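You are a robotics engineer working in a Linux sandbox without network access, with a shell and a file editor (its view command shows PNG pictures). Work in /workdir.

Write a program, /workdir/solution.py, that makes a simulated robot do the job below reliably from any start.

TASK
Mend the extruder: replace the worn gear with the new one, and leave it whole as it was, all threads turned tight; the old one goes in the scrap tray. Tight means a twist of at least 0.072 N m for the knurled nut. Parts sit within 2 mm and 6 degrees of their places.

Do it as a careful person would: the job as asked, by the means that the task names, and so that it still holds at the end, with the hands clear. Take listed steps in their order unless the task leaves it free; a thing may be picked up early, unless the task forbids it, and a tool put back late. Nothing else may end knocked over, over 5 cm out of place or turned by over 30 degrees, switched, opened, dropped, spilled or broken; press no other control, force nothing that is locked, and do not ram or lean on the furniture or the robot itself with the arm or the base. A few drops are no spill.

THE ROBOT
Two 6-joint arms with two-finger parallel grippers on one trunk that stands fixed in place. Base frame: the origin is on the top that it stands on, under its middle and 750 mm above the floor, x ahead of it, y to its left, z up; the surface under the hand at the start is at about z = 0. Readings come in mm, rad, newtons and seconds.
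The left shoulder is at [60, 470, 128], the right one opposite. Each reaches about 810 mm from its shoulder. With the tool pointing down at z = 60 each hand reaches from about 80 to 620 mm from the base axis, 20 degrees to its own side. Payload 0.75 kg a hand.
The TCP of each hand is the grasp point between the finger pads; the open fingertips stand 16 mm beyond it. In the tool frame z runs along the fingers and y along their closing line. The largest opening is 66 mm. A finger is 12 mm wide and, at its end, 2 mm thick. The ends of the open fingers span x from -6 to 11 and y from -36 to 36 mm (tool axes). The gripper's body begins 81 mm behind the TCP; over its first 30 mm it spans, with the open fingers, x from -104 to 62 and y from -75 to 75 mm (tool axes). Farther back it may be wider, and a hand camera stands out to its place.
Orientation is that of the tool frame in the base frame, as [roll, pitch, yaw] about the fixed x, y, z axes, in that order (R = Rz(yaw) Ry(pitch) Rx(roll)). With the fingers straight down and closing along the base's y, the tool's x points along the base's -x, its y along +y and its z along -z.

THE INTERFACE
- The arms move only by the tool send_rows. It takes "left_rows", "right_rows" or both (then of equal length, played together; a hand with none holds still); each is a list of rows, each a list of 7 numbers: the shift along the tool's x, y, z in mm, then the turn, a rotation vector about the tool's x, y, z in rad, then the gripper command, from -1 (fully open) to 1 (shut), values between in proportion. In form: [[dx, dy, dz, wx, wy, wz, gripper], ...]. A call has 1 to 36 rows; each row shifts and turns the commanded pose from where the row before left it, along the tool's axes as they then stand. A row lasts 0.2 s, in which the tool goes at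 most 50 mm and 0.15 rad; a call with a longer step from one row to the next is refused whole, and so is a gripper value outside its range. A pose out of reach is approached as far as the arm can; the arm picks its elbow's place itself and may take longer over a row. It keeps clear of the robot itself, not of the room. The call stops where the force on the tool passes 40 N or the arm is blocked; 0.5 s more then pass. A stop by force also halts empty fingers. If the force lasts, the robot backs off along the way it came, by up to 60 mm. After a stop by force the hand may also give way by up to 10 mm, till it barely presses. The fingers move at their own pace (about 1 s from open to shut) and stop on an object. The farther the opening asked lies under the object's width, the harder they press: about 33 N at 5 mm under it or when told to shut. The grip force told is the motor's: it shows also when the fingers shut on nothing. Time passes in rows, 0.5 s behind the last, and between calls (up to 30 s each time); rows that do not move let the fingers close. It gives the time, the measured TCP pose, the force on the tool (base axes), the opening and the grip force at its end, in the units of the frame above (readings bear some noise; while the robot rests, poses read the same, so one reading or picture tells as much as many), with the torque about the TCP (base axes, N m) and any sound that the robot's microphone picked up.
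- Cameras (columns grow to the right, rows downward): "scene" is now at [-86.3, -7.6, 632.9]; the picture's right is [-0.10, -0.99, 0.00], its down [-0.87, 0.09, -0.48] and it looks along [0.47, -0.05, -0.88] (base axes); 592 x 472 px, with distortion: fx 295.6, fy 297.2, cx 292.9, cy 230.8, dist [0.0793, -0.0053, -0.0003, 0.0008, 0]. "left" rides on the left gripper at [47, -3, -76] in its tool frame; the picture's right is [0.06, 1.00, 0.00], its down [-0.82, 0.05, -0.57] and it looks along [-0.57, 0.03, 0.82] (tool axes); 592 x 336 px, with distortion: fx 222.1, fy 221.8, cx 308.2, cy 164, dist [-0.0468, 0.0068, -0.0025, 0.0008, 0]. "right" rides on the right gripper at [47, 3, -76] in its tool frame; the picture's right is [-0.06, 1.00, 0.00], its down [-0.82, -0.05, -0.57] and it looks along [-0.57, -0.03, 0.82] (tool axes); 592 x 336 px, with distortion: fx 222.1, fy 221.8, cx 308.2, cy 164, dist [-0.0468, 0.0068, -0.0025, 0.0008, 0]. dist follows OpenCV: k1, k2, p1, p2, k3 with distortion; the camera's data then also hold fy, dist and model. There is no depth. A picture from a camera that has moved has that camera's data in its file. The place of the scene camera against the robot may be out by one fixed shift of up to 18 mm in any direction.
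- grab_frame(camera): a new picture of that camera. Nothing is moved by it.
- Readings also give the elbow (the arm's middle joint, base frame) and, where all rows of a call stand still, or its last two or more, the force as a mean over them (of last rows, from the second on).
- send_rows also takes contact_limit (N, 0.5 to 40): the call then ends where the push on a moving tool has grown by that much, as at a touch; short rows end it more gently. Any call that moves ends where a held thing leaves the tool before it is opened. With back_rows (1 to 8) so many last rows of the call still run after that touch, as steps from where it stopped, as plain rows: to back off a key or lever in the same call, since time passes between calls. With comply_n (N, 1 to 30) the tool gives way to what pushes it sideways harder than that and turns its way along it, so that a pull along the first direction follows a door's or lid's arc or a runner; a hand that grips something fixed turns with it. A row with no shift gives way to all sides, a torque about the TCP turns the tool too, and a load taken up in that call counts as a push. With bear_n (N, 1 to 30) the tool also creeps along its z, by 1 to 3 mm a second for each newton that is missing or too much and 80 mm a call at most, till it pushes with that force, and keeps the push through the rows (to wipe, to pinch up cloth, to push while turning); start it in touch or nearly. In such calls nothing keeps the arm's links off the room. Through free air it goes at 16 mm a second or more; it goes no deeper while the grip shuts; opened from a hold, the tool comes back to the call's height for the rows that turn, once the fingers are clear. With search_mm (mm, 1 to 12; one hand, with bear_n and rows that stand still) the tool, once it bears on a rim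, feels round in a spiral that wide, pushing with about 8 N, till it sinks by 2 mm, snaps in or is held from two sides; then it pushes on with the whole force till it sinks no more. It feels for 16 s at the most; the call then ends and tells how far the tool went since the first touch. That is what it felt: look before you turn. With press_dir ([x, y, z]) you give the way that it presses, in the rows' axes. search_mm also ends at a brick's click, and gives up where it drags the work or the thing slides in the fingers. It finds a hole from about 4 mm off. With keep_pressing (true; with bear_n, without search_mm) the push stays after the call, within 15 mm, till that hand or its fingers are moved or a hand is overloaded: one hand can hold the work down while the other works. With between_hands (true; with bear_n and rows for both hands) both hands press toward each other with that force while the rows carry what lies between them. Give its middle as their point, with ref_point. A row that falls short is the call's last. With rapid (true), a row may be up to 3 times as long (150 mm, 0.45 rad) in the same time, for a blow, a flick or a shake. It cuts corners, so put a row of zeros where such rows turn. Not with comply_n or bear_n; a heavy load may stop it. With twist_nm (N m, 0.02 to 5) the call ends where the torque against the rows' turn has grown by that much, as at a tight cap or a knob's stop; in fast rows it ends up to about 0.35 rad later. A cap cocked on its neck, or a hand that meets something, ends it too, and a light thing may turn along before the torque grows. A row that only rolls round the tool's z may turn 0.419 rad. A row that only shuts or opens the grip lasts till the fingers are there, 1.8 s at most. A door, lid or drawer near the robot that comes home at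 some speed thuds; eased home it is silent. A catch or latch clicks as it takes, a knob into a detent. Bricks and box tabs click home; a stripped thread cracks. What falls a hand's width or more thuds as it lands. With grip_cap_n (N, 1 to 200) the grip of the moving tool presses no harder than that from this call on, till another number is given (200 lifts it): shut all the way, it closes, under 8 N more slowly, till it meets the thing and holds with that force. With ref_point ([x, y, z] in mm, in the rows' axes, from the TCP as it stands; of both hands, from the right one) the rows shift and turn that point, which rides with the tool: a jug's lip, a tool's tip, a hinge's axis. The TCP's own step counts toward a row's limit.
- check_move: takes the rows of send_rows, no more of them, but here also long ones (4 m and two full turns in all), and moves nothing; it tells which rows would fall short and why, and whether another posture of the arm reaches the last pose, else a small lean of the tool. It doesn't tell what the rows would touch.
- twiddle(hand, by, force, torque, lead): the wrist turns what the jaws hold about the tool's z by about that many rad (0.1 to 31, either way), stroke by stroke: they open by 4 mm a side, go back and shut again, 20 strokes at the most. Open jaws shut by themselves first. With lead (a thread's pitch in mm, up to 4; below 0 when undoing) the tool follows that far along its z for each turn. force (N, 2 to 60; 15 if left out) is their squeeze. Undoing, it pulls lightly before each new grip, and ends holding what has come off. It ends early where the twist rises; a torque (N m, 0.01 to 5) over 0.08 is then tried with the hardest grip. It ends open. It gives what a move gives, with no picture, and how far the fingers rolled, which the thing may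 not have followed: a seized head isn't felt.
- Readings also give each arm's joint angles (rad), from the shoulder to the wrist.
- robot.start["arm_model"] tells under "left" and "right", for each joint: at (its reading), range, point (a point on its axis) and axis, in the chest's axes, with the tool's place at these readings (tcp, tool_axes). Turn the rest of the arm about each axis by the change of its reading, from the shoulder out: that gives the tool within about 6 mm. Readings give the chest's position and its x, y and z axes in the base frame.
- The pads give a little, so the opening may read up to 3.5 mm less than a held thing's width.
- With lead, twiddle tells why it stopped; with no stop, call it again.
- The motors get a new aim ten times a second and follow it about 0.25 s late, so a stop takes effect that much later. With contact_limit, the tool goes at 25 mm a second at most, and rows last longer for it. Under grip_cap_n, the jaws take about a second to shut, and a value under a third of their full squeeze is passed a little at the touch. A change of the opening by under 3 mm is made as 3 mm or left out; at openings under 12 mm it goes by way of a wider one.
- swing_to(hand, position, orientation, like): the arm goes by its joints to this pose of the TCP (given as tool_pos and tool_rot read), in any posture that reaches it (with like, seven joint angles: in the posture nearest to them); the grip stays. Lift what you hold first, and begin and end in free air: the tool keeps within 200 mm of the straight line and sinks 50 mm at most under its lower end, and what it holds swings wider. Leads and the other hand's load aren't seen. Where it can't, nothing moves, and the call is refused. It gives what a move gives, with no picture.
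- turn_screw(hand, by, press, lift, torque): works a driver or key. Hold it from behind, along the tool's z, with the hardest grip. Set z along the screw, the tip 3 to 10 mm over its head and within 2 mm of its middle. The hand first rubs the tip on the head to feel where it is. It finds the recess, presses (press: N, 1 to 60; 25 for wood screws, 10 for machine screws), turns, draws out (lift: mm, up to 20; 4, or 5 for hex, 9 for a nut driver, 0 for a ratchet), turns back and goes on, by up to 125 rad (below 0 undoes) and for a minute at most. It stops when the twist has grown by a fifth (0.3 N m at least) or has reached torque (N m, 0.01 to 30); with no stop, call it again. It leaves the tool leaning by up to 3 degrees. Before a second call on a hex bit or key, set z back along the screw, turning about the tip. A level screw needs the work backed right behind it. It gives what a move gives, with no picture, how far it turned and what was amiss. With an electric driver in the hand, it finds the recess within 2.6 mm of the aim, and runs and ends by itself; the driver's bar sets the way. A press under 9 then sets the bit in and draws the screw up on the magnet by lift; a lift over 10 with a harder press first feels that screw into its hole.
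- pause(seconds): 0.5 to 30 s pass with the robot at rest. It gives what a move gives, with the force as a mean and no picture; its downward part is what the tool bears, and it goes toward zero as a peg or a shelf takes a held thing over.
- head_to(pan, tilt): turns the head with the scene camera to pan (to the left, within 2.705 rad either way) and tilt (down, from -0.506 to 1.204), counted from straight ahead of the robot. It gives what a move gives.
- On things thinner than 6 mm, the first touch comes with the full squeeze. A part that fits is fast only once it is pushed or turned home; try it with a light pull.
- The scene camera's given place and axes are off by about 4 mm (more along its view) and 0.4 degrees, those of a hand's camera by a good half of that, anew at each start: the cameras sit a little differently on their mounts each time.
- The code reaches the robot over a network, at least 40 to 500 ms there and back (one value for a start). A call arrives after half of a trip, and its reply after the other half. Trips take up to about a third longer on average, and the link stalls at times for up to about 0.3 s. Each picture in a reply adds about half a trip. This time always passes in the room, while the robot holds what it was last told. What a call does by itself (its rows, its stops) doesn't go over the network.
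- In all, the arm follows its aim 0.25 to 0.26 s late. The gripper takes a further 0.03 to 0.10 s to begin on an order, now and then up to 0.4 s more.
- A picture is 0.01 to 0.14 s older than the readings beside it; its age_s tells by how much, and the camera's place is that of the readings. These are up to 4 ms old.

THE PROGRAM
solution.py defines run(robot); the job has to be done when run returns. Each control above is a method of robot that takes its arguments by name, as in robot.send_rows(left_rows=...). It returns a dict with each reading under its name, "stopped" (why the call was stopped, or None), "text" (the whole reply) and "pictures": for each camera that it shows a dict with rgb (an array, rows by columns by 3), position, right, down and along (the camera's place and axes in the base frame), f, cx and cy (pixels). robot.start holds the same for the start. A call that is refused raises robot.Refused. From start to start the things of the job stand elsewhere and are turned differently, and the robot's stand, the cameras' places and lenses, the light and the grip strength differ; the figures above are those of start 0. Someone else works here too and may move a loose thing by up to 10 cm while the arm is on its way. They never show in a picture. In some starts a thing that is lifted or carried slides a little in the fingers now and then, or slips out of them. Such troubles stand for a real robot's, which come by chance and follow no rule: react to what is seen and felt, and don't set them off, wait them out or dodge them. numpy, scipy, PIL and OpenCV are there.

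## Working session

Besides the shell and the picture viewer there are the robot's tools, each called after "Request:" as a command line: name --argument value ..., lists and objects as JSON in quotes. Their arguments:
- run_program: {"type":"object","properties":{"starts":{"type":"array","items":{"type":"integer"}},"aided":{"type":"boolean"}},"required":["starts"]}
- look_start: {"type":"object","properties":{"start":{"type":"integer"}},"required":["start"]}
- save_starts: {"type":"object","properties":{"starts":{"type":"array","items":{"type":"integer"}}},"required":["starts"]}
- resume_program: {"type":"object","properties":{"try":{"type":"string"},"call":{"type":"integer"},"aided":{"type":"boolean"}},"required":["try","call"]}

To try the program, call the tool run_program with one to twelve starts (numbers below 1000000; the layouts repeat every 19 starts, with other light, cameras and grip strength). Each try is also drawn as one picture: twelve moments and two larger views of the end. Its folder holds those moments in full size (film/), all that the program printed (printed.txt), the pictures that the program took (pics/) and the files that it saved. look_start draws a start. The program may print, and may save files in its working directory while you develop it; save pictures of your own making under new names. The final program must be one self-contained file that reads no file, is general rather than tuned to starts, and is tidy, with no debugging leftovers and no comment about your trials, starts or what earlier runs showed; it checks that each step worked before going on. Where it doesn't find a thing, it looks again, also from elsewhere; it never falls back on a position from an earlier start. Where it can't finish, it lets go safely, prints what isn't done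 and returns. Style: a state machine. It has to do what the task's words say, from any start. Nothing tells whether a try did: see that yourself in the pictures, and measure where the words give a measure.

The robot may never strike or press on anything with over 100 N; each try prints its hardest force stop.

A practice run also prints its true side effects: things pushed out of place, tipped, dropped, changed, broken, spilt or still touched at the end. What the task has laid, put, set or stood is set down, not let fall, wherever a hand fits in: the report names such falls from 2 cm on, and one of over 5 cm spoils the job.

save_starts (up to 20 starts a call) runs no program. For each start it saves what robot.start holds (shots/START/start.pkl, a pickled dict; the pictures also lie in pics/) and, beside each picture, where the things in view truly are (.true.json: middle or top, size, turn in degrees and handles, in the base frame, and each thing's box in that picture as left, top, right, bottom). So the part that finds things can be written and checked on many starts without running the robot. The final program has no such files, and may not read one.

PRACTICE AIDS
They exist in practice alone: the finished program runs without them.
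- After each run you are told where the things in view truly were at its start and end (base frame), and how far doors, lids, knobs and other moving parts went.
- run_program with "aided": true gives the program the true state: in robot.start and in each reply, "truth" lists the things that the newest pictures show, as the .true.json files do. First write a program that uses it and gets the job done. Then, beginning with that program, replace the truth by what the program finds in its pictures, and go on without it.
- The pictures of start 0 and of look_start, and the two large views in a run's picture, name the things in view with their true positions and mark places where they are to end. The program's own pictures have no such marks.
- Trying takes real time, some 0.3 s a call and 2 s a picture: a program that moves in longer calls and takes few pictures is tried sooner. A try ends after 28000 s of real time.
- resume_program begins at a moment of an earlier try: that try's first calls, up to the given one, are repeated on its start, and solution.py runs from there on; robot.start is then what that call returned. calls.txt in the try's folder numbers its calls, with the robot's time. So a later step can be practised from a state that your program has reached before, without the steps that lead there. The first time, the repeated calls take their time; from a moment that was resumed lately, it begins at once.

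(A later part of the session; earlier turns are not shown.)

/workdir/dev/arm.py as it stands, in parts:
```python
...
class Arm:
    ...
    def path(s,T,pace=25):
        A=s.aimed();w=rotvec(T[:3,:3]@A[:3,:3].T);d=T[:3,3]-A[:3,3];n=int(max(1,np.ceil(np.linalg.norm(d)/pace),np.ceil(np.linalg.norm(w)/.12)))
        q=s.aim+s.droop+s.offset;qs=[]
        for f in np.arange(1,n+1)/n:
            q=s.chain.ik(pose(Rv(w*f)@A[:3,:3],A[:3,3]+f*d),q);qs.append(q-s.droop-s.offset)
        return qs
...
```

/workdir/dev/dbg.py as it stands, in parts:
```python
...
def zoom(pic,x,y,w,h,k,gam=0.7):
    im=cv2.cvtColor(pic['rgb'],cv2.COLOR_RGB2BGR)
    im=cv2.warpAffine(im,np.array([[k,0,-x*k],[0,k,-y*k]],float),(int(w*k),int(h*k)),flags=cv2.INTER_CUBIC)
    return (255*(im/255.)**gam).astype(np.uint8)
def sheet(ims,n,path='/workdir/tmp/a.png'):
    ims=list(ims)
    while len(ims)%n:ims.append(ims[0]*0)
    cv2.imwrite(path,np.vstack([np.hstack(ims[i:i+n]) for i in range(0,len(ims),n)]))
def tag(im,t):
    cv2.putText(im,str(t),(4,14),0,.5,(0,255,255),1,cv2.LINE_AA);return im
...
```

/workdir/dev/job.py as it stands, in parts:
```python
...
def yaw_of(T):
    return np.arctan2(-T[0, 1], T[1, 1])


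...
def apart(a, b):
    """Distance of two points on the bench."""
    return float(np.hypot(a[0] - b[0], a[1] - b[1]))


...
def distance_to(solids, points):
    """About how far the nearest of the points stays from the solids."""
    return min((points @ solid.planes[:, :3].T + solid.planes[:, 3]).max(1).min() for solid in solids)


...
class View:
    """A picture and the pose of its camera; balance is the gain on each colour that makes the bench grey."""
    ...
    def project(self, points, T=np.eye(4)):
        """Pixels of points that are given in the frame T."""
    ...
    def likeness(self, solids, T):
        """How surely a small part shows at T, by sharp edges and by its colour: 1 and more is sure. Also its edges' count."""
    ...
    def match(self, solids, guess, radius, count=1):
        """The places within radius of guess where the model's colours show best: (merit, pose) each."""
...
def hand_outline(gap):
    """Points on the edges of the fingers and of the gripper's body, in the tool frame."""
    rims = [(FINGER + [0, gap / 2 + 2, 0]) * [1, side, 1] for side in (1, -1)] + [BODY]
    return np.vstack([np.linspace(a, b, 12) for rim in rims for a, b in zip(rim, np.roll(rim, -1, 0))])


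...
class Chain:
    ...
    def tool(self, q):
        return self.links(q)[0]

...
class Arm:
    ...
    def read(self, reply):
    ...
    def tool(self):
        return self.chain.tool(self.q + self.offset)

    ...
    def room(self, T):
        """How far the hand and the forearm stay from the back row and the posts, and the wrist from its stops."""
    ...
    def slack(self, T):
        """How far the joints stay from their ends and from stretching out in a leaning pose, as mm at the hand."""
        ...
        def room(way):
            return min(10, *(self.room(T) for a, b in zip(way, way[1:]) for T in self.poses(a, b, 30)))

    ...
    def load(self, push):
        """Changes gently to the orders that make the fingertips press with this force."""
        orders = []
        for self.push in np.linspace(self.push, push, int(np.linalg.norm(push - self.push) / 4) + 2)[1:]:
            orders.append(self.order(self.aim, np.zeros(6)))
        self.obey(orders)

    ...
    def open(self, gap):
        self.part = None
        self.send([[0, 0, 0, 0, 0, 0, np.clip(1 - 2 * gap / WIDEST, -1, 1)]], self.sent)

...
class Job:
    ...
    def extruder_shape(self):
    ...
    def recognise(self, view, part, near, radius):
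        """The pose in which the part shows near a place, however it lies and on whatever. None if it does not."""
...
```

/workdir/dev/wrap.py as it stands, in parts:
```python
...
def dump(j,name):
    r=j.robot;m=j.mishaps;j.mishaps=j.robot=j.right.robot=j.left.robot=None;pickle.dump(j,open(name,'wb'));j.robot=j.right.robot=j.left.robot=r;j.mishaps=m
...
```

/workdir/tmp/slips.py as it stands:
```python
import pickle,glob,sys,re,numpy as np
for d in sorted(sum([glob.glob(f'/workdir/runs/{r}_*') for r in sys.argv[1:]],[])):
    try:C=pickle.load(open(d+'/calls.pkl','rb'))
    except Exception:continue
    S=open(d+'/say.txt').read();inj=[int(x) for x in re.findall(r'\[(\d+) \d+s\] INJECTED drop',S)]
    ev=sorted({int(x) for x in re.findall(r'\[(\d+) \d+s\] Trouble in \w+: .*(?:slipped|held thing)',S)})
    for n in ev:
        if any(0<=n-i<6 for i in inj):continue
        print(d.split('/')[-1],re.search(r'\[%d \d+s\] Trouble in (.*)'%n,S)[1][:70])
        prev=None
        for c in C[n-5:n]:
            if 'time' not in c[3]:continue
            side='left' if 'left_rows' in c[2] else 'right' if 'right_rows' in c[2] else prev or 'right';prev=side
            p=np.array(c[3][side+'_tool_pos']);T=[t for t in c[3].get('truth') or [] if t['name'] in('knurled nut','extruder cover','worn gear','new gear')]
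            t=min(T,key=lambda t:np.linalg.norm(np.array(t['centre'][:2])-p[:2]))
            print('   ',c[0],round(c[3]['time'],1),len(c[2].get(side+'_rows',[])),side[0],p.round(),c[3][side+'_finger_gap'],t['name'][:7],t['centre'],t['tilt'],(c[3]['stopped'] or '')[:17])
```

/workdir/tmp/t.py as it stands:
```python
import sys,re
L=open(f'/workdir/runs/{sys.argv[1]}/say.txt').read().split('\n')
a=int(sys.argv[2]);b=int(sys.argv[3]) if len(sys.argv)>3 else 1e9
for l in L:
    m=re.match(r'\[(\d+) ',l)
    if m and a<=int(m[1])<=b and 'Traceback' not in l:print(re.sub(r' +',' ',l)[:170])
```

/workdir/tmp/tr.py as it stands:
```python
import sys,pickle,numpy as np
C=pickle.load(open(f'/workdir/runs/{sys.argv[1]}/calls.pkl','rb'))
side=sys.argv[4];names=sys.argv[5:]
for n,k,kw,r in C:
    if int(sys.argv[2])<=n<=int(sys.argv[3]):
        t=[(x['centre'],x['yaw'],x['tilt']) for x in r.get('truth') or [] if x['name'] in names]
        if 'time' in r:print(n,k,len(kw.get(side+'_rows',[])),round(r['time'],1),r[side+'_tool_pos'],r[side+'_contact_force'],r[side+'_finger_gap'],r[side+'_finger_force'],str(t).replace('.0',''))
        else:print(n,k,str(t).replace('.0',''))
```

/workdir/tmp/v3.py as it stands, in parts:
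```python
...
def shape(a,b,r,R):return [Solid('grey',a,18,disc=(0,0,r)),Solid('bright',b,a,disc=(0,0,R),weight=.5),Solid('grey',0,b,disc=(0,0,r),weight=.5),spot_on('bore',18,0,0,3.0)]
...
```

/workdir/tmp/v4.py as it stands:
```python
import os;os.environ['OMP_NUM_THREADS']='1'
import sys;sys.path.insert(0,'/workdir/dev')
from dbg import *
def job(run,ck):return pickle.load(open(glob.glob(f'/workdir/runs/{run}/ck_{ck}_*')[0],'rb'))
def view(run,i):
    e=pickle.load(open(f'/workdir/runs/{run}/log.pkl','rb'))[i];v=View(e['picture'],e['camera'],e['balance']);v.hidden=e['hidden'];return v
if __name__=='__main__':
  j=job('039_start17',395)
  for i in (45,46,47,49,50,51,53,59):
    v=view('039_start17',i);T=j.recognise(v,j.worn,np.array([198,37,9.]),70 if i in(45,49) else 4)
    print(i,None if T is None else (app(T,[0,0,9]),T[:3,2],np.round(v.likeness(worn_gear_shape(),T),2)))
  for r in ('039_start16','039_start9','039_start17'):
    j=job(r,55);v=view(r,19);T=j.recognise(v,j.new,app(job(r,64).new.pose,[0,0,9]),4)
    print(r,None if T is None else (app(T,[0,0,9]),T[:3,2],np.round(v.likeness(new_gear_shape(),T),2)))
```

```bash
cd /workdir; python3 tmp/t.py 040_start41 610 830 | grep -v "settle\|load\|glance\| lift " | cut -c1-200 | head -70
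```

```text
[610 1092s] shut 16.3
[613 1098s] HEARD thud
[613 1098s] INJECTED drop knurled nut [ 178.12 -125.22 135.16]
[615 1101s] lies [('knurled nut', [204.0, -72.0, 9.0], 156.0, 90), ('knurled nut', [128.0, -234.0, 7.0], -50.0, 0)]
[616 1103s] Trouble in rescue: the knurled nut has slipped out
[616 1103s] STATE recover [('extruder', [253.0, -206.0, 46.0], -88.0, 0), ('extruder cover', [253.0, -206.0, 77.0], -88.0, 0), ('new gear', [191.0, 100.0, 13.0], -85.0, 0
[631 1127s] STATE search [('extruder', [253.0, -206.0, 46.0], -88.0, 0), ('extruder cover', [253.0, -206.0, 77.0], -88.0, 0), ('new gear', [191.0, 100.0, 13.0], -85.0, 0)
[635 1134s] recognise v85 knurled nut [ 178.32 -124.72 135.35] (array([200.22, -70.07, 5.15]), array([0.41, 0.91, 0. ]), array([ 1.33, 50. ]))
[638 1140s] recognise v86 knurled nut [200.22 -70.07 5.15] (array([200.78, -70.39, 6.03]), array([0.38, 0.93, 0. ]), array([ 1.11, 50. ]))
[638 1140s] STATE rescue [('extruder', [253.0, -206.0, 46.0], -88.0, 0), ('extruder cover', [253.0, -206.0, 77.0], -88.0, 0), ('new gear', [191.0, 100.0, 13.0], -85.0, 0)
[640 1145s] place [172. -98. -0.01]
[644 1152s] like [ 1.09 50. ]
[644 1152s] find v87 0.82 at [198.1 -77.4 6.13] 66.5 moved [ 0.1 -0.43 0.1 ]
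[644 1152s] grip [202.38 -67.54 19.13] z [ 0. 0. -1.] room 26 slack inf short 1.57 [('knurled nut', [204.0, -72.0, 9.0], 156.0, 90), ('knurled nut', [128.0, -234.0, 7.0],
[651 1166s] shut 16.3
[655 1173s] hold v89 1.0 [10.42 -0.05 12.63] [ 0.08 89.79 -0.08]
[664 1188s] glide -24 False lag [0.04 1.13 3.31] z 19.1 Fz [1.4, 1.0, 0.7, 1.0, 1.9, 6.4, 10.8]
[669 1195s] STATE search [('extruder', [253.0, -206.0, 46.0], -88.0, 0), ('extruder cover', [253.0, -206.0, 77.0], -88.0, 0), ('new gear', [191.0, 100.0, 13.0], -85.0, 0)
[673 1199s] recognise v90 knurled nut [172. -98. -0.01] (array([185.87, -96.28, 6.84]), array([ 0.94, 0.35, -0. ]), array([ 0.92, 30. ]))
[676 1206s] recognise v91 knurled nut [185.87 -96.28 6.84] None
[679 1212s] recognise v92 knurled nut [185.87 -96.28 6.84] None
[685 1227s] recognise v93 knurled nut [169.96 -91.84 7.15] (array([179.95, -97.51, 7.64]), array([ 0.95, 0.31, -0. ]), array([ 0.86, 50. ]))
[688 1233s] recognise v94 knurled nut [179.95 -97.51 7.64] None
[691 1240s] recognise v95 knurled nut [179.95 -97.51 7.64] None
[695 1248s] recognise v96 knurled nut [150.24 17.21 7.15] None
[700 1260s] recognise v97 knurled nut [145.8 39.24 7.15] None
[705 1270s] recognise v98 knurled nut [ 253.7 -250.48 7.15] None
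[710 1281s] recognise v- knurled nut [173.8 104.05 7.15] None
[714 1288s] recognise v- knurled nut [-31.44 36.66 7.15] None
[718 1294s] recognise v99 knurled nut [145.41 255.06 7.15] None
[722 1300s] recognise v100 knurled nut [140.7 270.16 7.15] None
[727 1312s] recognise v101 knurled nut [190. -50. 0.] (array([172.98, -97.16, 6.69]), array([-0.44, 0.9 , -0. ]), array([ 0.89, 35. ]))
[730 1319s] recognise v102 knurled nut [172.98 -97.16 6.69] None
[733 1325s] recognise v103 knurled nut [172.98 -97.16 6.69] None
[737 1331s] recognise v104 knurled nut [ 190. -150. 0.] (array([ 123.91, -234.03, 6.55]), array([0., 0., 1.]), array([ 1.13, 84. ]))
[740 1338s] recognise v- knurled nut [ 123.91 -234.03 6.55] None
[743 1344s] recognise v- knurled nut [ 123.91 -234.03 6.55] None
[747 1350s] recognise v105 knurled nut [ 194.31 -151.89 0.53] None
[752 1365s] recognise v106 knurled nut [ 90. -50. 0.] (array([173.4 , -97.01, 4.88]), array([-0.51, 0.86, -0. ]), array([ 1.07, 84. ]))
[755 1371s] recognise v107 knurled nut [173.4 -97.01 4.88] (array([174.31, -96.84, 6.22]), array([-0.49, 0.87, 0. ]), array([ 1.02, 62. ]))
[755 1371s] STATE rescue [('extruder', [253.0, -206.0, 46.0], -88.0, 0), ('extruder cover', [253.0, -206.0, 77.0], -88.0, 0), ('new gear', [191.0, 100.0, 13.0], -85.0, 0)
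[757 1376s] place [ 140. -138. -0.01]
[761 1384s] like [ 0.68 44. ]
[761 1384s] find v108 0.64 at [ 184.82 -104.89 7.09] 118.1 moved [ 7.08 -1.78 0.88]
[761 1384s] Trouble in rescue: the knurled nut is not where it was
[761 1384s] STATE recover [('extruder', [253.0, -206.0, 46.0], -88.0, 0), ('extruder cover', [253.0, -206.0, 77.0], -88.0, 0), ('new gear', [191.0, 100.0, 13.0], -85.0, 0
[780 1420s] STATE search [('extruder', [253.0, -206.0, 46.0], -88.0, 0), ('extruder cover', [253.0, -206.0, 77.0], -88.0, 0), ('new gear', [191.0, 100.0, 13.0], -85.0, 0)
[784 1427s] recognise v113 knurled nut [174.31 -96.84 6.22] (array([171.89, -96.95, 6.59]), array([-0.51, 0.86, -0. ]), array([ 1.03, 43. ]))
[787 1434s] recognise v114 knurled nut [171.89 -96.95 6.59] None
[790 1440s] recognise v115 knurled nut [171.89 -96.95 6.59] (array([171.64, -97.32, 5.71]), array([ 0.5 , -0.87, -0. ]), array([ 1.06, 43. ]))
[790 1440s] STATE rescue [('extruder', [253.0, -206.0, 46.0], -88.0, 0), ('extruder cover', [253.0, -206.0, 77.0], -88.0, 0), ('new gear', [191.0, 100.0, 13.0], -85.0, 0)
[792 1448s] place [140. -66. -0.01]
[796 1456s] like [ 0.61 42. ]
[796 1456s] find v116 0.52 at [178.02 -91.81 6.03] -60.8 moved [ 9.9 -0.72 0.32]
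[796 1456s] Trouble in rescue: the knurled nut is not where it was
[796 1456s] STATE recover [('extruder', [253.0, -206.0, 46.0], -88.0, 0), ('extruder cover', [253.0, -206.0, 77.0], -88.0, 0), ('new gear', [191.0, 100.0, 13.0], -85.0, 0
[816 1494s] STATE search [('extruder', [253.0, -206.0, 46.0], -88.0, 0), ('extruder cover', [253.0, -206.0, 77.0], -88.0, 0), ('new gear', [191.0, 100.0, 13.0], -85.0, 0)
[824 1511s] Not done: the worn gear is not in the scrap tray; the new gear is not home; the cover is not back on; the nuts are not both tight; the last check is not passe
```

```bash
cd /workdir; python3 tmp/t.py 040_start47 498 520 | cut -c1-200 | head -20; python3 tmp/t.py 040_start46 724 790 | grep -v "settle\|load\|glance\| lift " | cut -c1-200 | head -30; python3 tmp/slips.py 036 037 038 039 040 | cut -c1-200 | head -40
```

```text
[499 829s] STATE scrap_gear [('extruder', [79.0, -137.0, 46.0], -167.0, 0), ('extruder cover', [199.0, -195.0, 5.0], 122.0, 0), ('new gear', [203.0, 51.0, 13.0], -92.0, 0
[499 829s] INJECTED ('fool', 'scrap_gear', 1, 'scrap', -70, 40, 20)
[504 842s] like [ 0.07 76. ]
[504 842s] find v- 0.0 at [203.12 -17.78 4.38] -165.1 moved [0. 0. 0.]
[504 842s] Trouble in scrap_gear: the worn gear is not where it was
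[504 842s] STATE recover [('extruder', [79.0, -137.0, 46.0], -167.0, 0), ('extruder cover', [199.0, -195.0, 5.0], 122.0, 0), ('new gear', [203.0, 50.0, 13.0], -92.0, 0), 
[505 843s] load [0. 0. 0.] at [ 183.69 -337.53 207.82] F [ 0.5 -0.8 -2.4]
[507 846s] load [0. 0. 0.] at [197.89 -13.83 60.54] F [ 1.4 -4. -0.3]
[514 858s] glance v57 True 0.94 [ 77.45 -137.17 0.38] -166.9
[515 860s] STATE search [('extruder', [79.0, -137.0, 46.0], -167.0, 0), ('extruder cover', [199.0, -195.0, 5.0], 122.0, 0), ('new gear', [203.0, 50.0, 13.0], -92.0, 0), (
[519 866s] recognise v58 worn gear [203.12 -17.78 13.38] (array([179.7 , -41.13, 13.43]), array([ 0., -0., 1.]), array([ 1.35, 60. ]))
[725 1109s] STATE fit_nut [('extruder', [197.0, -157.0, 46.0], -123.0, 0), ('extruder cover', [196.0, -156.0, 78.0], 56.0, 0), ('new gear', [197.0, -157.0, 63.0], -67.0, 
[725 1109s] INJECTED ('fool', 'fit_nut', 1, 0, -30, 50, 0)
[729 1114s] like [ 0. 72.]
[729 1114s] find v- 0.0 at [ 37.86 -89.69 0.22] 165.2 moved [0. 0. 0.]
[729 1114s] Trouble in fit_nut: the knurled nut is not where it was
[729 1114s] STATE recover [('extruder', [197.0, -157.0, 46.0], -123.0, 0), ('extruder cover', [196.0, -156.0, 78.0], 56.0, 0), ('new gear', [197.0, -157.0, 63.0], -67.0, 
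[740 1129s] STATE search [('extruder', [197.0, -157.0, 46.0], -123.0, 0), ('extruder cover', [196.0, -156.0, 78.0], 56.0, 0), ('new gear', [197.0, -157.0, 63.0], -67.0, 0
[744 1136s] recognise v78 knurled nut [ 37.86 -89.69 7.37] (array([ 66.66, -140.45, 7.31]), array([-0., 0., 1.]), array([ 1.29, 84. ]))
[747 1141s] recognise v79 knurled nut [ 66.66 -140.45 7.31] (array([ 67.61, -140.46, 7.61]), array([0., 0., 1.]), array([ 1.2, 83. ]))
[747 1141s] STATE fit_nut [('extruder', [197.0, -157.0, 46.0], -123.0, 0), ('extruder cover', [196.0, -156.0, 78.0], 56.0, 0), ('new gear', [197.0, -157.0, 63.0], -67.0, 
[751 1145s] like [ 1.34 83. ]
[751 1145s] find v80 0.99 at [ 67.4 -140.41 0.38] 4.0 moved [-0.21 0.05 -0.07]
[751 1145s] grip [ 65.44 -140.02 21.38] z [-0. -0. -1.] room 27 slack inf short 0.0 [('knurled nut', [112.0, -248.0, 7.0], -76.0, 0), ('knurled nut', [70.0, -139.0, 7.0],
[759 1163s] shut 16.3
[763 1168s] hold v81 0.94 [ 2.43 0.08 21.83] [-0.05 0.39 0. ]
[767 1174s] hold v82 0.94 [ 2.44 0.06 21.87] [-0.05 0.42 0. ]
[778 1187s] glide -7 False lag [ 0.19 -0.85 -0.55] z 108.7 Fz [1.5, 1.1, 3.1, 4.4, 5.9, 8.9]
[779 1188s] shut 16.3
[780 1189s] glide -18.2 False lag [ 0.18 -0.85 1.27] z 108.7 Fz [12.4]
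[781 1192s] roll 5.53 lag [ 1.86 -2.44 0.09] J6 28.9 M 0.09 F [-1.9 -2.8 10.6] gap 16.5 12.7
[783 1195s] STATE screw_down [('extruder', [197.0, -158.0, 46.0], -125.0, 0), ('extruder cover', [197.0, -158.0, 77.0], 55.0, 0), ('new gear', [197.0, -158.0, 63.0], -69.
[786 1200s] roll -5.51 lag [1.86 0.7 1.96] J6 -5.2 M -0.04 F [-0.7 -0.5 -1.3] gap 27.5 0.1
039_start17 scrap_gear: the worn gear has slipped out
    386 571.2 5 l [165.  64.  25.] 35.6 worn ge [163.0, 58.0, 9.0] 0 
    387 572.5 1 l [165.  64.  23.] 16.7 worn ge [163.0, 57.0, 9.0] 0 
    388 573.5 2 l [165.  62.  51.] 16.7 worn ge [163.0, 56.0, 37.0] 0 
    389 575.5 9 l [175.  76. 137.] 0.0 worn ge [192.0, 34.0, 9.0] 90 stopped in row 4 
    390 577.2 0 l [175.  76. 137.] 0.0 worn ge [192.0, 34.0, 9.0] 90 
040_start40 take_off_nut: the right arm was stopped: stopped in row 6 (right hand)
    176 308.3 3 r [ 182. -220.  109.] 28.1 knurled [176.0, -213.0, 94.0] 0 
    177 309.6 1 r [ 182. -220.  109.] 16.3 knurled [176.0, -213.0, 94.0] 0 
    178 310.9 2 r [ 182. -220.  109.] 16.3 knurled [176.0, -213.0, 94.0] 0 
    179 313.3 14 r [ 175. -219.  109.] 0.0 knurled [181.0, -217.0, 94.0] 0 stopped in row 6 
    180 315.2 0 r [ 175. -219.  109.] 0.0 knurled [181.0, -217.0, 94.0] 0 
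040_start41 take_off_nut: the knurled nut has slipped out
    568 1018.6 2 r [181. -98.  18.] 16.1 knurled [183.0, -100.0, 7.0] 1 
    569 1020.0 2 r [181. -98.  18.] 16.1 knurled [183.0, -100.0, 7.0] 1 
    570 1021.3 1 r [181. -98.  18.] 16.6 knurled [183.0, -100.0, 7.0] 0 
    571 1022.2 1 r [181. -98.  18.] 0.0 knurled [218.0, -139.0, 7.0] 0 stopped in row 1 
    572 1024.2 0 r [181. -98.  18.] 0.0 knurled [218.0, -139.0, 7.0] 0 
040_start43 take_off_gear: the left arm was stopped: stopped in row 1 (left hand):
    300 487.8 3 l [ 221. -156.   76.] 19.6 worn ge [210.0, -201.0, 63.0] 0 
    301 489.9 7 l [ 222. -170.   77.] 20.7 worn ge [210.0, -201.0, 63.0] 0 
    302 491.3 3 l [ 222. -170.   77.] 20.4 worn ge [210.0, -201.0, 63.0] 0 
    303 491.9 3 l [ 222. -171.   78.] 19.6 worn ge [210.0, -201.0, 63.0] 0 stopped in row 1 
    304 493.6 0 l [ 222. -171.   78.] 19.6 worn ge [210.0, -201.0, 63.0] 0 
040_start46 fit_gear: the new gear has slipped out
    481 750.1 3 r [143. -11.  27.] 35.9 new gea [142.0, -9.0, 9.0] 0 
    482 751.5 1 r [143. -11.  27.] 16.9 new gea [142.0, -9.0, 9.0] 0 
    483 752.6 2 r [143. -10.  51.] 16.9 new gea [142.0, -9.0, 34.0] 0 
    484 755.4 13 r [164. -77. 141.] 0.0 knurled [70.0, -139.0, 7.0] 0 stopped in row 8 
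    485 757.1 0 r [164. -77. 141.] 0.0 knurled [70.0, -139.0, 7.0] 0 
040_start49 take_off_cover: the cover has slipped out
    315 552.1 2 r [ 147. -174.  104.] 41.4 extrude [150.0, -176.0, 88.0] 1 
    316 553.4 2 r [ 147. -174.  106.] 41.4 extrude [150.0, -176.0, 91.0] 1 
    317 554.7 2 r [ 147. -173.  109.] 39.7 extrude [150.0, -176.0, 78.0] 0 
    318 555.4 2 r [ 147. -173.  111.] 0.0 extrude [150.0, -176.0, 78.0] 0 stopped in row 1 
    319 557.3 0 r [ 147. -173.  111.] 0.0 extrude [150.0, -176.0, 78.0] 0 
```

```bash
cd /workdir; cat tmp/v1.py dev/dbg.py; python3 tmp/tr.py 040_start41 664 676 right 'knurled nut' | cut -c1-200
```

```text
import sys;sys.path.insert(0,'/workdir/dev')
from dbg import *
ims=[];cache={}
for a in sys.argv[1:]:
    run,i=a.split(':')
    L=cache.get(run) or pickle.load(open(f'/workdir/runs/{run}/log.pkl','rb'));cache[run]=L
    e=L[int(i)];v=View(e['picture'],e['camera'],e['balance']);v.hidden=e['hidden']
    R=[((v.likeness(f[0],f[3])[0]-.6)*v.likeness(f[0],f[3])[1],k) for k,f in enumerate(e['fits'])]
    f=e['fits'][max(R)[1]];size=int(42*222/np.linalg.norm(f[3][:3,3]-e['camera'][:3,3]))
    c=v.project([0,0,9],f[3]);o=np.int32(c-size/2)
    a=zoom(v.picture,*np.int32(v.project([0,0,max(s.z1 for s in f[0])*.7],f[3])-size/2),size,size,201/size)[:200,:200]
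    ims.append(np.vstack([a,draw(v,f[0],f[3],size,201/size,f'{i} {v.likeness(f[0],f[3])[0]:.2f}')[:200,:200]]))
sheet(ims,min(7,len(ims)))
import sys,pickle,json,glob;sys.path.insert(0,'/workdir/dev')
from job import *
np.set_printoptions(precision=2,suppress=True,linewidth=200)
def zoom(pic,x,y,w,h,k,gam=0.7):
    im=cv2.cvtColor(pic['rgb'],cv2.COLOR_RGB2BGR)
    im=cv2.warpAffine(im,np.array([[k,0,-x*k],[0,k,-y*k]],float),(int(w*k),int(h*k)),flags=cv2.INTER_CUBIC)
    return (255*(im/255.)**gam).astype(np.uint8)
def sheet(ims,n,path='/workdir/tmp/a.png'):
    ims=list(ims)
    while len(ims)%n:ims.append(ims[0]*0)
    cv2.imwrite(path,np.vstack([np.hstack(ims[i:i+n]) for i in range(0,len(ims),n)]))
def tag(im,t):
    cv2.putText(im,str(t),(4,14),0,.5,(0,255,255),1,cv2.LINE_AA);return im
def draw(v,solids,T,size=150,k=3,label=''):
    c=v.project([0,0,max(s.z1 for s in solids)*.7],T);o=np.int32(c-size/2);im=zoom(v.picture,*o,size,size,k)
    P,uv,nv,ti,w=v.borders(solids,T)
    if len(P):
        q,s=v.edges_near(uv,nv,ti,2)
        for u,z,ww in zip(uv,q,s):
            cv2.circle(im,tuple(np.int32((u-o)*k*16)),16,(255,255,0) if ww>0 and np.linalg.norm(u-z)<.8 else (255,0,255),-1,cv2.LINE_AA,4)
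    return tag(im,label)
def campose(pic): return pose(Rotation.from_matrix(np.array([pic['right'],pic['down'],pic['along']]).T).as_matrix(),pic['position'])
def truth(s):
    T={}
    for f in sorted(glob.glob(f'/workdir/shots/{s}/pics/*.true.json')):
        J=json.load(open(f));J=J if isinstance(J,list) else J.get('things',J)
        for t in J:T.setdefault(t['name'],t)
    return T
664 send_rows 2 1187.6 [171.1, -93.0, 18.7] [-0.3, -1.2, 10.8] 16.3 31.3 [([176, -99, 9], -150, 90), ([128, -234, 7], -50, 0)]
665 send_rows 1 1188.7 [170.4, -92.8, 18.6] [0.2, 0.8, -1.0] 16.3 32.5 [([175, -99, 9], -150, 90), ([128, -234, 7], -50, 0)]
666 send_rows 1 1189.9 [170.4, -92.7, 18.7] [-0.8, 0.0, -0.2] 16.3 32.0 [([175, -98, 9], -150, 90), ([128, -234, 7], -50, 0)]
667 send_rows 1 1191.3 [170.7, -92.7, 18.8] [-0.1, -0.4, -0.8] 34.5 0.1 [([177, -97, 9], -150, 90), ([128, -234, 7], -50, 0)]
668 send_rows 4 1193.1 [170.7, -92.7, 34.5] [-0.2, -0.1, -3.1] 34.5 0.0 [([177, -97, 9], -150, 90), ([128, -234, 7], -50, 0)]
669 send_rows 3 1194.7 [170.5, -91.9, 69.8] [0.2, 0.3, -3.2] 34.5 0.0 [([177, -97, 9], -150, 90), ([128, -234, 7], -50, 0)]
670 send_rows 1 1196.3 [170.4, -91.8, 70.7] [0.4, 2.3, -1.3] 66.0 0.1 [([177, -97, 9], -150, 90), ([128, -234, 7], -50, 0)]
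671 send_rows 3 1197.9 [172.2, -94.7, 134.9] [-0.5, 0.4, -3.0] 66.0 0.0 [([177, -97, 9], -150, 90), ([128, -234, 7], -50, 0)]
672 pause 0 1199.4 [171.9, -95.0, 135.7] [0.2, 1.8, -1.4] 66.0 0.0 [([177, -97, 9], -150, 90), ([128, -234, 7], -50, 0)]
673 grab_frame [([177, -97, 9], -150, 90), ([128, -234, 7], -50, 0)]
674 send_rows 11 1204.6 [186.2, -93.3, 57.9] [0.0, 0.4, 0.4] 66.0 0.1 [([177, -97, 9], -150, 90), ([128, -234, 7], -50, 0)]
675 pause 0 1206.1 [186.4, -93.0, 56.7] [-0.4, 1.3, 2.2] 66.0 0.1 [([177, -97, 9], -150, 90), ([128, -234, 7], -50, 0)]
676 grab_frame [([177, -97, 9], -150, 90), ([128, -234, 7], -50, 0)]
```

```bash
cd /workdir; cat > tmp/v7.py <<'E'
# crops around a base-frame point: RUN x y z views...
import sys;sys.path.insert(0,'/workdir/dev')
from dbg import *
run=sys.argv[1];p=np.array(sys.argv[2:5],float);L=pickle.load(open(f'/workdir/runs/{run}/log.pkl','rb'));ims=[]
for i in sys.argv[5:]:
    e=L[int(i)];v=View(e['picture'],e['camera'],e['balance']);size=int(70*222/np.linalg.norm(p-e['camera'][:3,3]))
    ims.append(tag(zoom(v.picture,*np.int32(v.project(p)-size/2),size,size,241/size,1)[:240,:240].copy(),i))
sheet(ims,min(5,len(ims)))
E
python3 tmp/v7.py 040_start41 174 -97 8 90 91 92 93 94 101 106 107 108 116
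```

```text
(no output)
```

View /workdir/tmp/a.png

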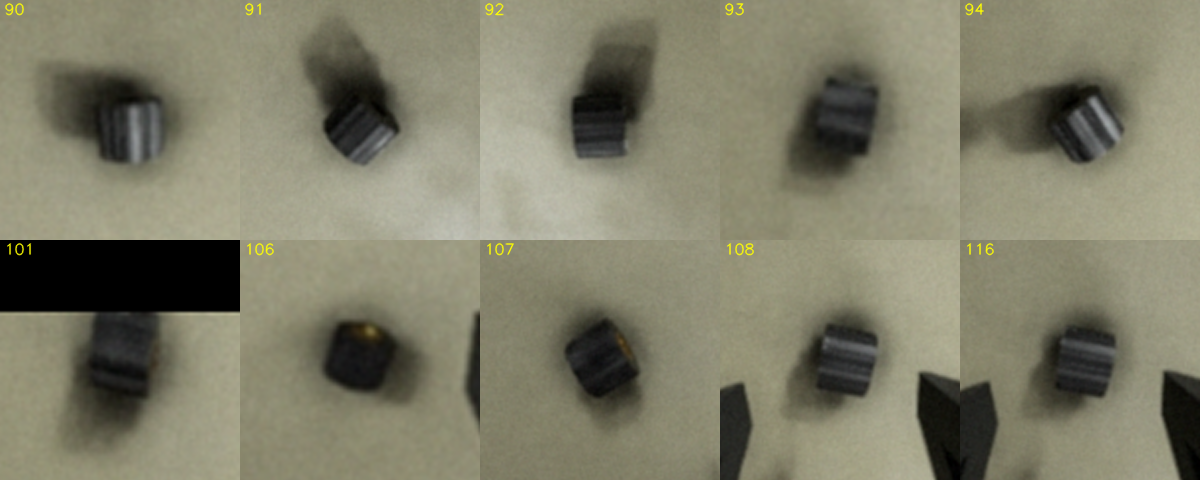

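```bash
cd /workdir; python3 tmp/t.py 040_start42 352 445 | grep -v "load\|glance" | cut -c1-200 | head -50; python3 tmp/tr.py 040_start42 390 400 right 'worn gear' extruder | cut -c1-200
```

```text
[352 563s] INJECTED drop worn gear [ 37.46 -237.06 130.49]
[354 566s] lies [('worn gear', [33.0, -220.0, 63.0], -78.0, 90)]
[355 567s] Trouble in take_off_gear: the worn gear has slipped out
[355 567s] STATE recover [('extruder', [44.0, -234.0, 46.0], -152.0, 0), ('extruder cover', [208.0, -211.0, 5.0], -28.0, 0), ('new gear', [201.0, 40.0, 13.0], -103.0, 0),
[365 578s] STATE search [('extruder', [44.0, -234.0, 46.0], -152.0, 0), ('extruder cover', [208.0, -211.0, 5.0], -28.0, 0), ('new gear', [201.0, 40.0, 13.0], -103.0, 0), 
[375 602s] lift worn gear None [(0.39, array([-0.04, -0.06, 16.8 ]))]
[379 606s] recognise v47 worn gear [ 36.93 -237.86 130.83] (array([ 29.73, -216.61, 62.47]), array([-0.98, -0.2 , -0. ]), array([ 1.12, 68. ]))
[382 612s] recognise v48 worn gear [ 29.73 -216.61 62.47] None
[385 616s] recognise v49 worn gear [ 29.73 -216.61 62.47] (array([ 29.42, -216.8 , 62.14]), array([-0.98, -0.21, 0. ]), array([ 1.14, 68. ]))
[385 616s] STATE rescue [('extruder', [44.0, -234.0, 46.0], -152.0, 0), ('extruder cover', [208.0, -211.0, 5.0], -28.0, 0), ('new gear', [201.0, 40.0, 13.0], -103.0, 0), 
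[387 623s] place [ 92. -114. 0.05]
[391 629s] like [ 1.07 89. ]
[391 629s] find v50 0.84 at [ 38.75 -214.68 62.39] -168.4 moved [0.52 0.3 0.25]
[391 629s] grip [ 26.41 -217.22 75.39] z [ 0. 0. -1.] room 99 slack inf short 1.57 [('worn gear', [33.0, -220.0, 63.0], -78.0, 90)]
[395 638s] settle 1 [ 0.48 -0.17 0.09] [-0.13 -0.04 -0.02]
[396 640s] settle 1 [0.49 0.32 0.18] [-0.13 -0.03 0.12]
[398 648s] Trouble in rescue: the fingers shut to 21.0 mm, not 18 mm
[398 648s] STATE recover [('extruder', [43.0, -232.0, 46.0], -152.0, 2), ('extruder cover', [208.0, -211.0, 5.0], -28.0, 0), ('new gear', [201.0, 40.0, 13.0], -103.0, 0),
[408 659s] STATE search [('extruder', [44.0, -234.0, 46.0], -152.0, 0), ('extruder cover', [208.0, -211.0, 5.0], -28.0, 0), ('new gear', [201.0, 40.0, 13.0], -103.0, 0), 
[418 681s] lift worn gear None [(0.38, array([-0.03, -0.23, 4.13]))]
[422 685s] recognise v56 worn gear [ 29.1 -216.8 62.48] (array([ 30.25, -220.21, 63.36]), array([-0.98, -0.22, 0. ]), array([ 1.03, 68. ]))
[425 691s] recognise v57 worn gear [ 30.25 -220.21 63.36] None
[428 696s] recognise v58 worn gear [ 30.25 -220.21 63.36] (array([ 30.54, -220.32, 63.7 ]), array([-0.98, -0.21, 0. ]), array([ 0.95, 68. ]))
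[428 696s] STATE rescue [('extruder', [44.0, -234.0, 46.0], -152.0, 0), ('extruder cover', [208.0, -211.0, 5.0], -28.0, 0), ('new gear', [201.0, 40.0, 13.0], -103.0, 0), 
[430 702s] place [ 212. -146. 0.05]
[434 708s] like [ 0.96 94. ]
[434 708s] find v59 0.87 at [ 39.27 -218.03 63.51] -167.0 moved [-0.04 0.28 -0.19]
[434 708s] grip [ 26.99 -220.86 76.51] z [ 0. 0. -1.] room 95 slack inf short 1.57 [('worn gear', [33.0, -223.0, 63.0], -76.0, 90)]
[438 718s] settle 1 [ 0.27 -0.34 0.52] [ 0.27 0.12 -0.18]
[439 720s] settle 1 [-0.21 0.32 -0.27] [-0.24 0.06 0.12]
[441 727s] Trouble in rescue: the fingers shut to 20.8 mm, not 18 mm
[441 727s] STATE recover [('extruder', [44.0, -234.0, 46.0], -152.0, 0), ('extruder cover', [208.0, -211.0, 5.0], -28.0, 0), ('new gear', [201.0, 40.0, 13.0], -103.0, 0),
390 pause 0 628.7 [33.2, -214.8, 134.9] [-0.2, -2.0, -1.4] 36.0 0.0 [([44, -234, 46], -152, 0), ([33, -220, 63], -78, 90)]
391 grab_frame [([44, -234, 46], -152, 0), ([33, -220, 63], -78, 90)]
392 send_rows 24 634.7 [29.1, -212.9, 112.2] [-1.1, -0.7, 1.6] 36.0 0.0 [([44, -234, 46], -152, 0), ([33, -220, 63], -78, 90)]
393 pause 0 635.9 [29.3, -213.2, 111.2] [-0.6, 1.4, 2.5] 36.0 0.1 [([44, -234, 46], -152, 0), ([33, -220, 63], -78, 90)]
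394 grab_frame [([44, -234, 46], -152, 0), ([33, -220, 63], -78, 90)]
395 send_rows 6 638.3 [28.0, -213.8, 88.5] [0.8, -0.1, 2.4] 36.0 0.1 [([44, -234, 46], -152, 0), ([33, -220, 63], -78, 90)]
396 send_rows 6 640.2 [27.8, -213.3, 76.6] [0.8, 1.0, 1.3] 36.0 0.1 [([44, -234, 46], -152, 0), ([33, -220, 63], -78, 90)]
397 send_rows 1 646.0 [27.9, -217.9, 74.1] [-0.7, -3.6, 5.5] 21.0 33.1 [([43, -232, 46], -152, 2), ([33, -223, 64], -77, 90)]
398 pause 0 647.7 [27.9, -217.9, 74.1] [-0.7, -3.4, 5.5] 21.0 33.2 [([43, -232, 46], -152, 2), ([33, -223, 64], -77, 90)]
399 send_rows 1 648.7 [27.9, -218.0, 74.1] [1.0, -1.2, -0.9] 20.8 32.8 [([43, -232, 46], -152, 2), ([33, -223, 64], -77, 90)]
400 send_rows 1 649.8 [27.8, -218.4, 74.1] [-0.9, 0.8, -0.9] 28.8 0.0 [([44, -234, 46], -152, 0), ([33, -223, 63], -76, 90)]
```

```bash
cd /workdir; cat > tmp/v8.py <<'E'
from v4 import *
j=job('040_start44',229);a=j.right
C=pickle.load(open('/workdir/runs/040_start44/calls.pkl','rb'))
for n,k,kw,r in C:
    if n in (198,226,244,261,277):
        a.read(r);T=a.tool();print(n,T[:3,3],T[:3,2],a.room(T),a.slack(T),distance_to(j.extruder_shape(),app(inv(j.frame)@T,hand_outline(16))),j.frame[:3,3],np.degrees(yaw_of(j.frame)))
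        print(app(inv(j.frame)@T,BODY).round().tolist())
print([ (t['name'],t['centre'],t.get('size')) for t in C[200][3]['truth']])
E
cd tmp; python3 v8.py
```

```text
198 [   5.52 -307.2    24.81] [ 0.6   0.17 -0.79] 22.710860708493584 34.05033766443877 109.1496124162964 [ 100.18 -159.21   -0.31] -139.86124831450863
[[148.0, 84.0, 153.0], [131.0, 48.0, 153.0], [160.0, -27.0, 108.0], [203.0, -47.0, 71.0], [240.0, -3.0, 38.0], [257.0, 33.0, 38.0], [266.0, 89.0, 70.0], [224.0, 109.0, 107.0]]
226 [ 201.46 -236.3    34.67] [ 0.31 -0.52 -0.79] -4.61571540444514 34.89335435289522 5.673441782595511 [ 100.18 -159.21   -0.31] -139.86124831450863
[[-1.0, 153.0, 162.0], [-40.0, 160.0, 163.0], [-105.0, 112.0, 118.0], [-114.0, 65.0, 82.0], [-63.0, 40.0, 49.0], [-24.0, 33.0, 48.0], [34.0, 39.0, 80.0], [43.0, 86.0, 116.0]]
244 [ 201.76 -231.14   35.23] [ 0.31 -0.51 -0.8 ] -7.645410177517178 36.047250699695525 2.5435968978499517 [ 100.18 -159.21   -0.31] -139.86124831450863
[[-3.0, 151.0, 162.0], [-43.0, 158.0, 163.0], [-108.0, 110.0, 120.0], [-117.0, 63.0, 84.0], [-67.0, 37.0, 51.0], [-27.0, 30.0, 50.0], [30.0, 36.0, 82.0], [39.0, 83.0, 117.0]]
261 [ 203.67 -230.34   34.94] [ 0.31 -0.51 -0.8 ] -6.96429436052896 35.80158515943408 3.0650917001758273 [ 100.18 -159.21   -0.31] -139.86124831450863
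[[-5.0, 151.0, 162.0], [-44.0, 159.0, 163.0], [-110.0, 111.0, 119.0], [-119.0, 63.0, 84.0], [-69.0, 38.0, 51.0], [-30.0, 30.0, 50.0], [28.0, 36.0, 81.0], [37.0, 83.0, 117.0]]
277 [ 204.11 -232.57   35.03] [ 0.3  -0.52 -0.8 ] -5.186844978905242 35.99180891356441 4.658409964888442 [ 100.18 -159.21   -0.31] -139.86124831450863
[[-4.0, 153.0, 162.0], [-43.0, 161.0, 163.0], [-109.0, 113.0, 119.0], [-119.0, 66.0, 83.0], [-68.0, 40.0, 51.0], [-29.0, 32.0, 50.0], [29.0, 38.0, 81.0], [38.0, 85.0, 117.0]]Traceback (most recent call last):
  File "/workdir/tmp/v8.py", line 8, in <module>
    print([ (t['name'],t['centre'],t.get('size')) for t in C[200][3]['truth']])
                       ~^^^^^^^^^^
KeyError: 'centre'
```

```bash
cd /workdir; nproc; free -g | head -2; cat > tmp/mkset.py <<'E'
# test set of hand views that show a loose small part, with truth
from v4 import *
NAMES={'knurled nut':0,'extruder cover':2,'worn gear':3,'new gear':4}
S=[]
for d in sorted(glob.glob('/workdir/runs/0[34][09]_*')):
    if not d.split('/')[-1].startswith(('039','040')):continue
    L=pickle.load(open(d+'/log.pkl','rb'));cks=sorted((int(f.split('ck_')[1].split('_')[0]),f) for f in glob.glob(d+'/ck_*'))
    for i,e in enumerate(L):
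        if e['q'] is None or e['n']<56 or not e['truth']:continue
        v=View(e['picture'],e['camera'],e['balance']);ck=[f for n,f in cks if n<=e['n']][-1]
        ex=[t for t in e['truth'] if t['name']=='extruder' and 'centre' in t]
        for t in e['truth']:
            if t['name'] not in NAMES or 'centre' not in t:continue
            p=np.array(t['centre'],float)
            if p[2]>20 and not t['tilt']>60 or p[2]>70 or p[2]<0:continue
            px=v.project(p);dist=np.linalg.norm(p-e['camera'][:3,3])
            if not((px>40).all() and (px<v.size-40).all()) or dist>260 or e['hidden'][int(px[1]),int(px[0])]:continue
            if e['gap']<19:continue
            S.append(dict(run=d.split('/')[-1],i=i,ck=ck,part=NAMES[t['name']],p=p,tilt=t['tilt'],dist=dist,e={k:e[k] for k in('picture','camera','balance','hidden')}))
print(len(S),Counter((s['part'],int(round(s['tilt']/90))) for s in S))
rng=np.random.default_rng(0);out=[]
for key in {(s['part'],int(round(s['tilt']/90))) for s in S}:
    g=[s for s in S if (s['part'],int(round(s['tilt']/90)))==key];rng.shuffle(g);out+=g[:40]
pickle.dump(out,open('/workdir/tmp/set.pkl','wb'))
E
cd tmp; python3 mkset.py
```

```text
2
               total        used        free      shared  buff/cache   available
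Mem:               3           0           3           0           0           3
785 Counter({(0, 0): 332, (4, 0): 144, (3, 1): 122, (2, 0): 72, (4, 1): 50, (3, 0): 35, (0, 1): 30})
```

```bash
cd /workdir; cp -r src tmp/src_v4; cat > tmp/evset.py <<'E'
from v4 import *
import time
from multiprocessing import Pool
S=pickle.load(open('/workdir/tmp/set.pkl','rb'))
def one(k):
    s=S[k];rng=np.random.default_rng(k);j=pickle.load(open(s['ck'],'rb'));e=s['e']
    v=View(e['picture'],e['camera'],e['balance']);v.hidden=e['hidden']
    for p in j.parts:
        if not p.mounted:p.pose=None
    j.failed_grips=j.dead_ends=[];j.table=0
    part=j.parts[s['part']];part.mounted=False;part.dropped=True
    from job import Part
    part.shape={0:nut_shape,2:cover_shape,3:worn_gear_shape,4:new_gear_shape}[s['part']]
    p=s['p']+j.truth_shift if hasattr(j,'truth_shift') else s['p']
    t=time.time();out=[]
    for radius,near in((70,p+np.r_[rng.uniform(-30,30,2),0]),(4,p+np.r_[rng.uniform(-3,3,2),0])):
        T=j.recognise(v,part,near,radius)
        if T is None:out.append(('none',0,0));continue
        d=apart(app(T,part.middle),p);tilt=round(np.degrees(np.arccos(np.clip(T[2,2],-1,1)))/90)
        ok=d<8 and tilt%2==round(s['tilt']/90)%2
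        out.append((('ok' if tilt==round(s['tilt']/90) else 'flip') if ok else 'other' if d>20 else 'bad',round(v.likeness(part.shape(),T)[0],2),round(d)))
        if radius==70:p=app(T,part.middle) if ok else p
    return k,out,time.time()-t
if __name__=='__main__':
    R=Pool(2).map(one,range(len(S)));pickle.dump(R,open('/workdir/tmp/res.pkl','wb'))
    for key in sorted({(s['part'],round(s['tilt']/90)) for s in S}):
        g=[r for r in R if (S[r[0]]['part'],round(S[r[0]]['tilt']/90))==key]
        print(key,dict(Counter(r[1][0][0] for r in g)),dict(Counter(r[1][1][0] for r in g)),np.percentile([r[1][1][1] for r in g if r[1][1][0]=='ok'] or [0],[0,10,50]),round(np.mean([r[2] for r in g]),1))
E
cd tmp; time python3 evset.py
```

```text
(0, 0) {'ok': 34, 'bad': 2, 'other': 2, 'none': 2} {'ok': 35, 'none': 3, 'bad': 2} [0.88 1.11 1.29] 1.4
(0, 1) {'ok': 17, 'none': 9, 'other': 3, 'bad': 1} {'ok': 20, 'none': 10} [0.85 0.91 1.12] 1.7
(2, 0) {'ok': 37, 'none': 1, 'bad': 2} {'ok': 37, 'none': 1, 'bad': 2} [0.99 1.05 1.14] 3.2
(3, 0) {'bad': 8, 'none': 2, 'ok': 25} {'bad': 9, 'none': 2, 'ok': 24} [1.03 1.24 1.33] 1.8
(3, 1) {'none': 32, 'ok': 3, 'bad': 4, 'other': 1} {'none': 34, 'ok': 2, 'bad': 4} [1.24 1.24 1.25] 1.7
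(4, 0) {'bad': 15, 'ok': 20, 'flip': 5} {'bad': 11, 'ok': 19, 'none': 4, 'flip': 6} [0.92 0.98 1.19] 1.0
(4, 1) {'none': 13, 'ok': 27} {'none': 14, 'ok': 26} [0.86 0.95 1.12] 1.0
real	3m51.172s
user	7m24.695s
sys	0m0.485s
```

```bash
cd /workdir/tmp; cat > v9.py <<'E'
from v4 import *
S=pickle.load(open('set.pkl','rb'));R=pickle.load(open('res.pkl','rb'));ims=[]
for k,out,t in R:
    s=S[k]
    if (out[0][0],out[1][0])==('ok','ok') or str(s['part']) not in sys.argv[1]:continue
    e=s['e'];v=View(e['picture'],e['camera'],e['balance']);size=int((60 if s['part']!=2 else 90)*222/s['dist'])
    im=zoom(v.picture,*np.int32(v.project(s['p'])-size/2),size,size,121/size,1)[:120,:120].copy()
    cv2.putText(im,f"{k} {s['run'][-2:]} t{s['tilt']:.0f}",(2,11),0,.4,(0,255,255),1);cv2.putText(im,f"{out[0][0][:3]}{out[0][2]} {out[1][0][:3]}{out[1][2]} d{s['dist']:.0f}",(2,115),0,.38,(0,255,255),1)
    ims.append(im)
sheet(ims[:70],10)
E
python3 v9.py 0234
```

```text
(no output)
```

View /workdir/tmp/a.png

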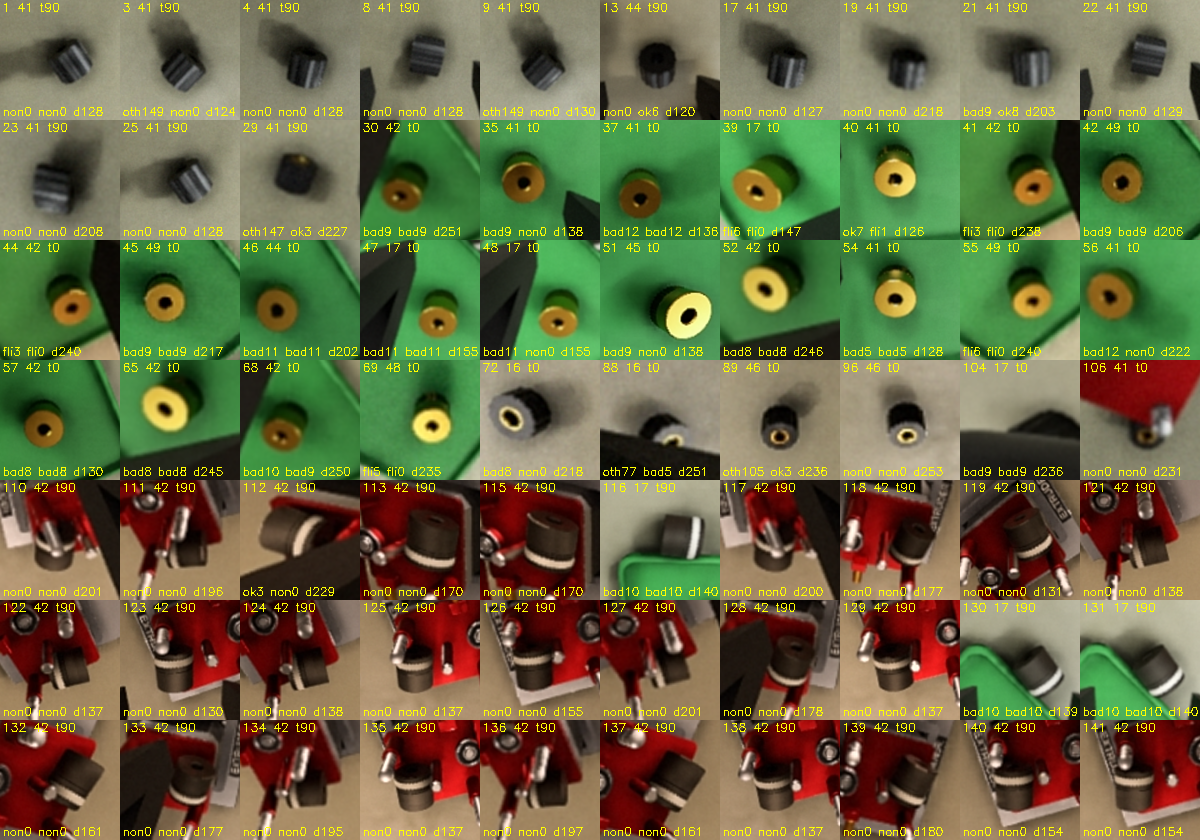

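```bash
cd /workdir/tmp; cat > v10.py <<'E'
from v4 import *
import re
F=[];D=[]
for d in sorted(glob.glob('/workdir/runs/039_*')+glob.glob('/workdir/runs/040_*')):
    C={c[0]:c for c in pickle.load(open(d+'/calls.pkl','rb'))}
    for l in open(d+'/say.txt'):
        m=re.match(r'\[(\d+) \d+s\] +settle (\d+)',l)
        if m:
            for n in range(int(m[1])-int(m[2])+1,int(m[1])+1):
                c=C[n];s='left' if 'left_rows' in c[2] else 'right';F.append((round(float(np.linalg.norm(c[3][s+'_contact_force'])),1),d[-11:],n))
    for f in glob.glob(d+'/ck_*'):
        j=pickle.load(open(f,'rb'))
        if 'start44' not in d and 'start43' not in d:D+=[j.right.droop,j.left.droop]
F.sort(reverse=True);print(len(F),np.percentile([f[0] for f in F],[50,90,99]));print([f for f in F if '44' not in f[1] and '43' not in f[1]][:20])
print((1000*np.percentile(D,[0,1,50,99,100],axis=0)).round())
E
python3 v10.py
```

```text
1340 [2.1  4.   7.92]
[(12.1, '040_start42', 296), (9.0, '039_start17', 509), (8.2, '/039_start9', 529), (8.1, '039_start17', 515), (8.0, '040_start46', 521), (7.8, '040_start40', 578), (7.5, '039_start17', 514), (7.2, '039_start17', 364), (7.1, '/039_start9', 528), (7.0, '040_start47', 640), (7.0, '040_start40', 448), (7.0, '039_start17', 365), (6.8, '040_start40', 478), (6.7, '040_start47', 645), (6.7, '040_start47', 533), (6.7, '039_start17', 517), (6.7, '039_start17', 512), (6.6, '040_start42', 297), (6.5, '040_start40', 446), (6.4, '039_start17', 314)]
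[[-3128.   -43. -6717. -1743.   -16. -5602.]
 [   -7.   -43.   -27.   -43.   -10.   -13.]
 [    0.     7.     1.   -14.     1.     3.]
 [    9.    32.    14.     7.    12.    18.]
 [  108.  2243.    20.  3790.  6604.  1754.]]
```

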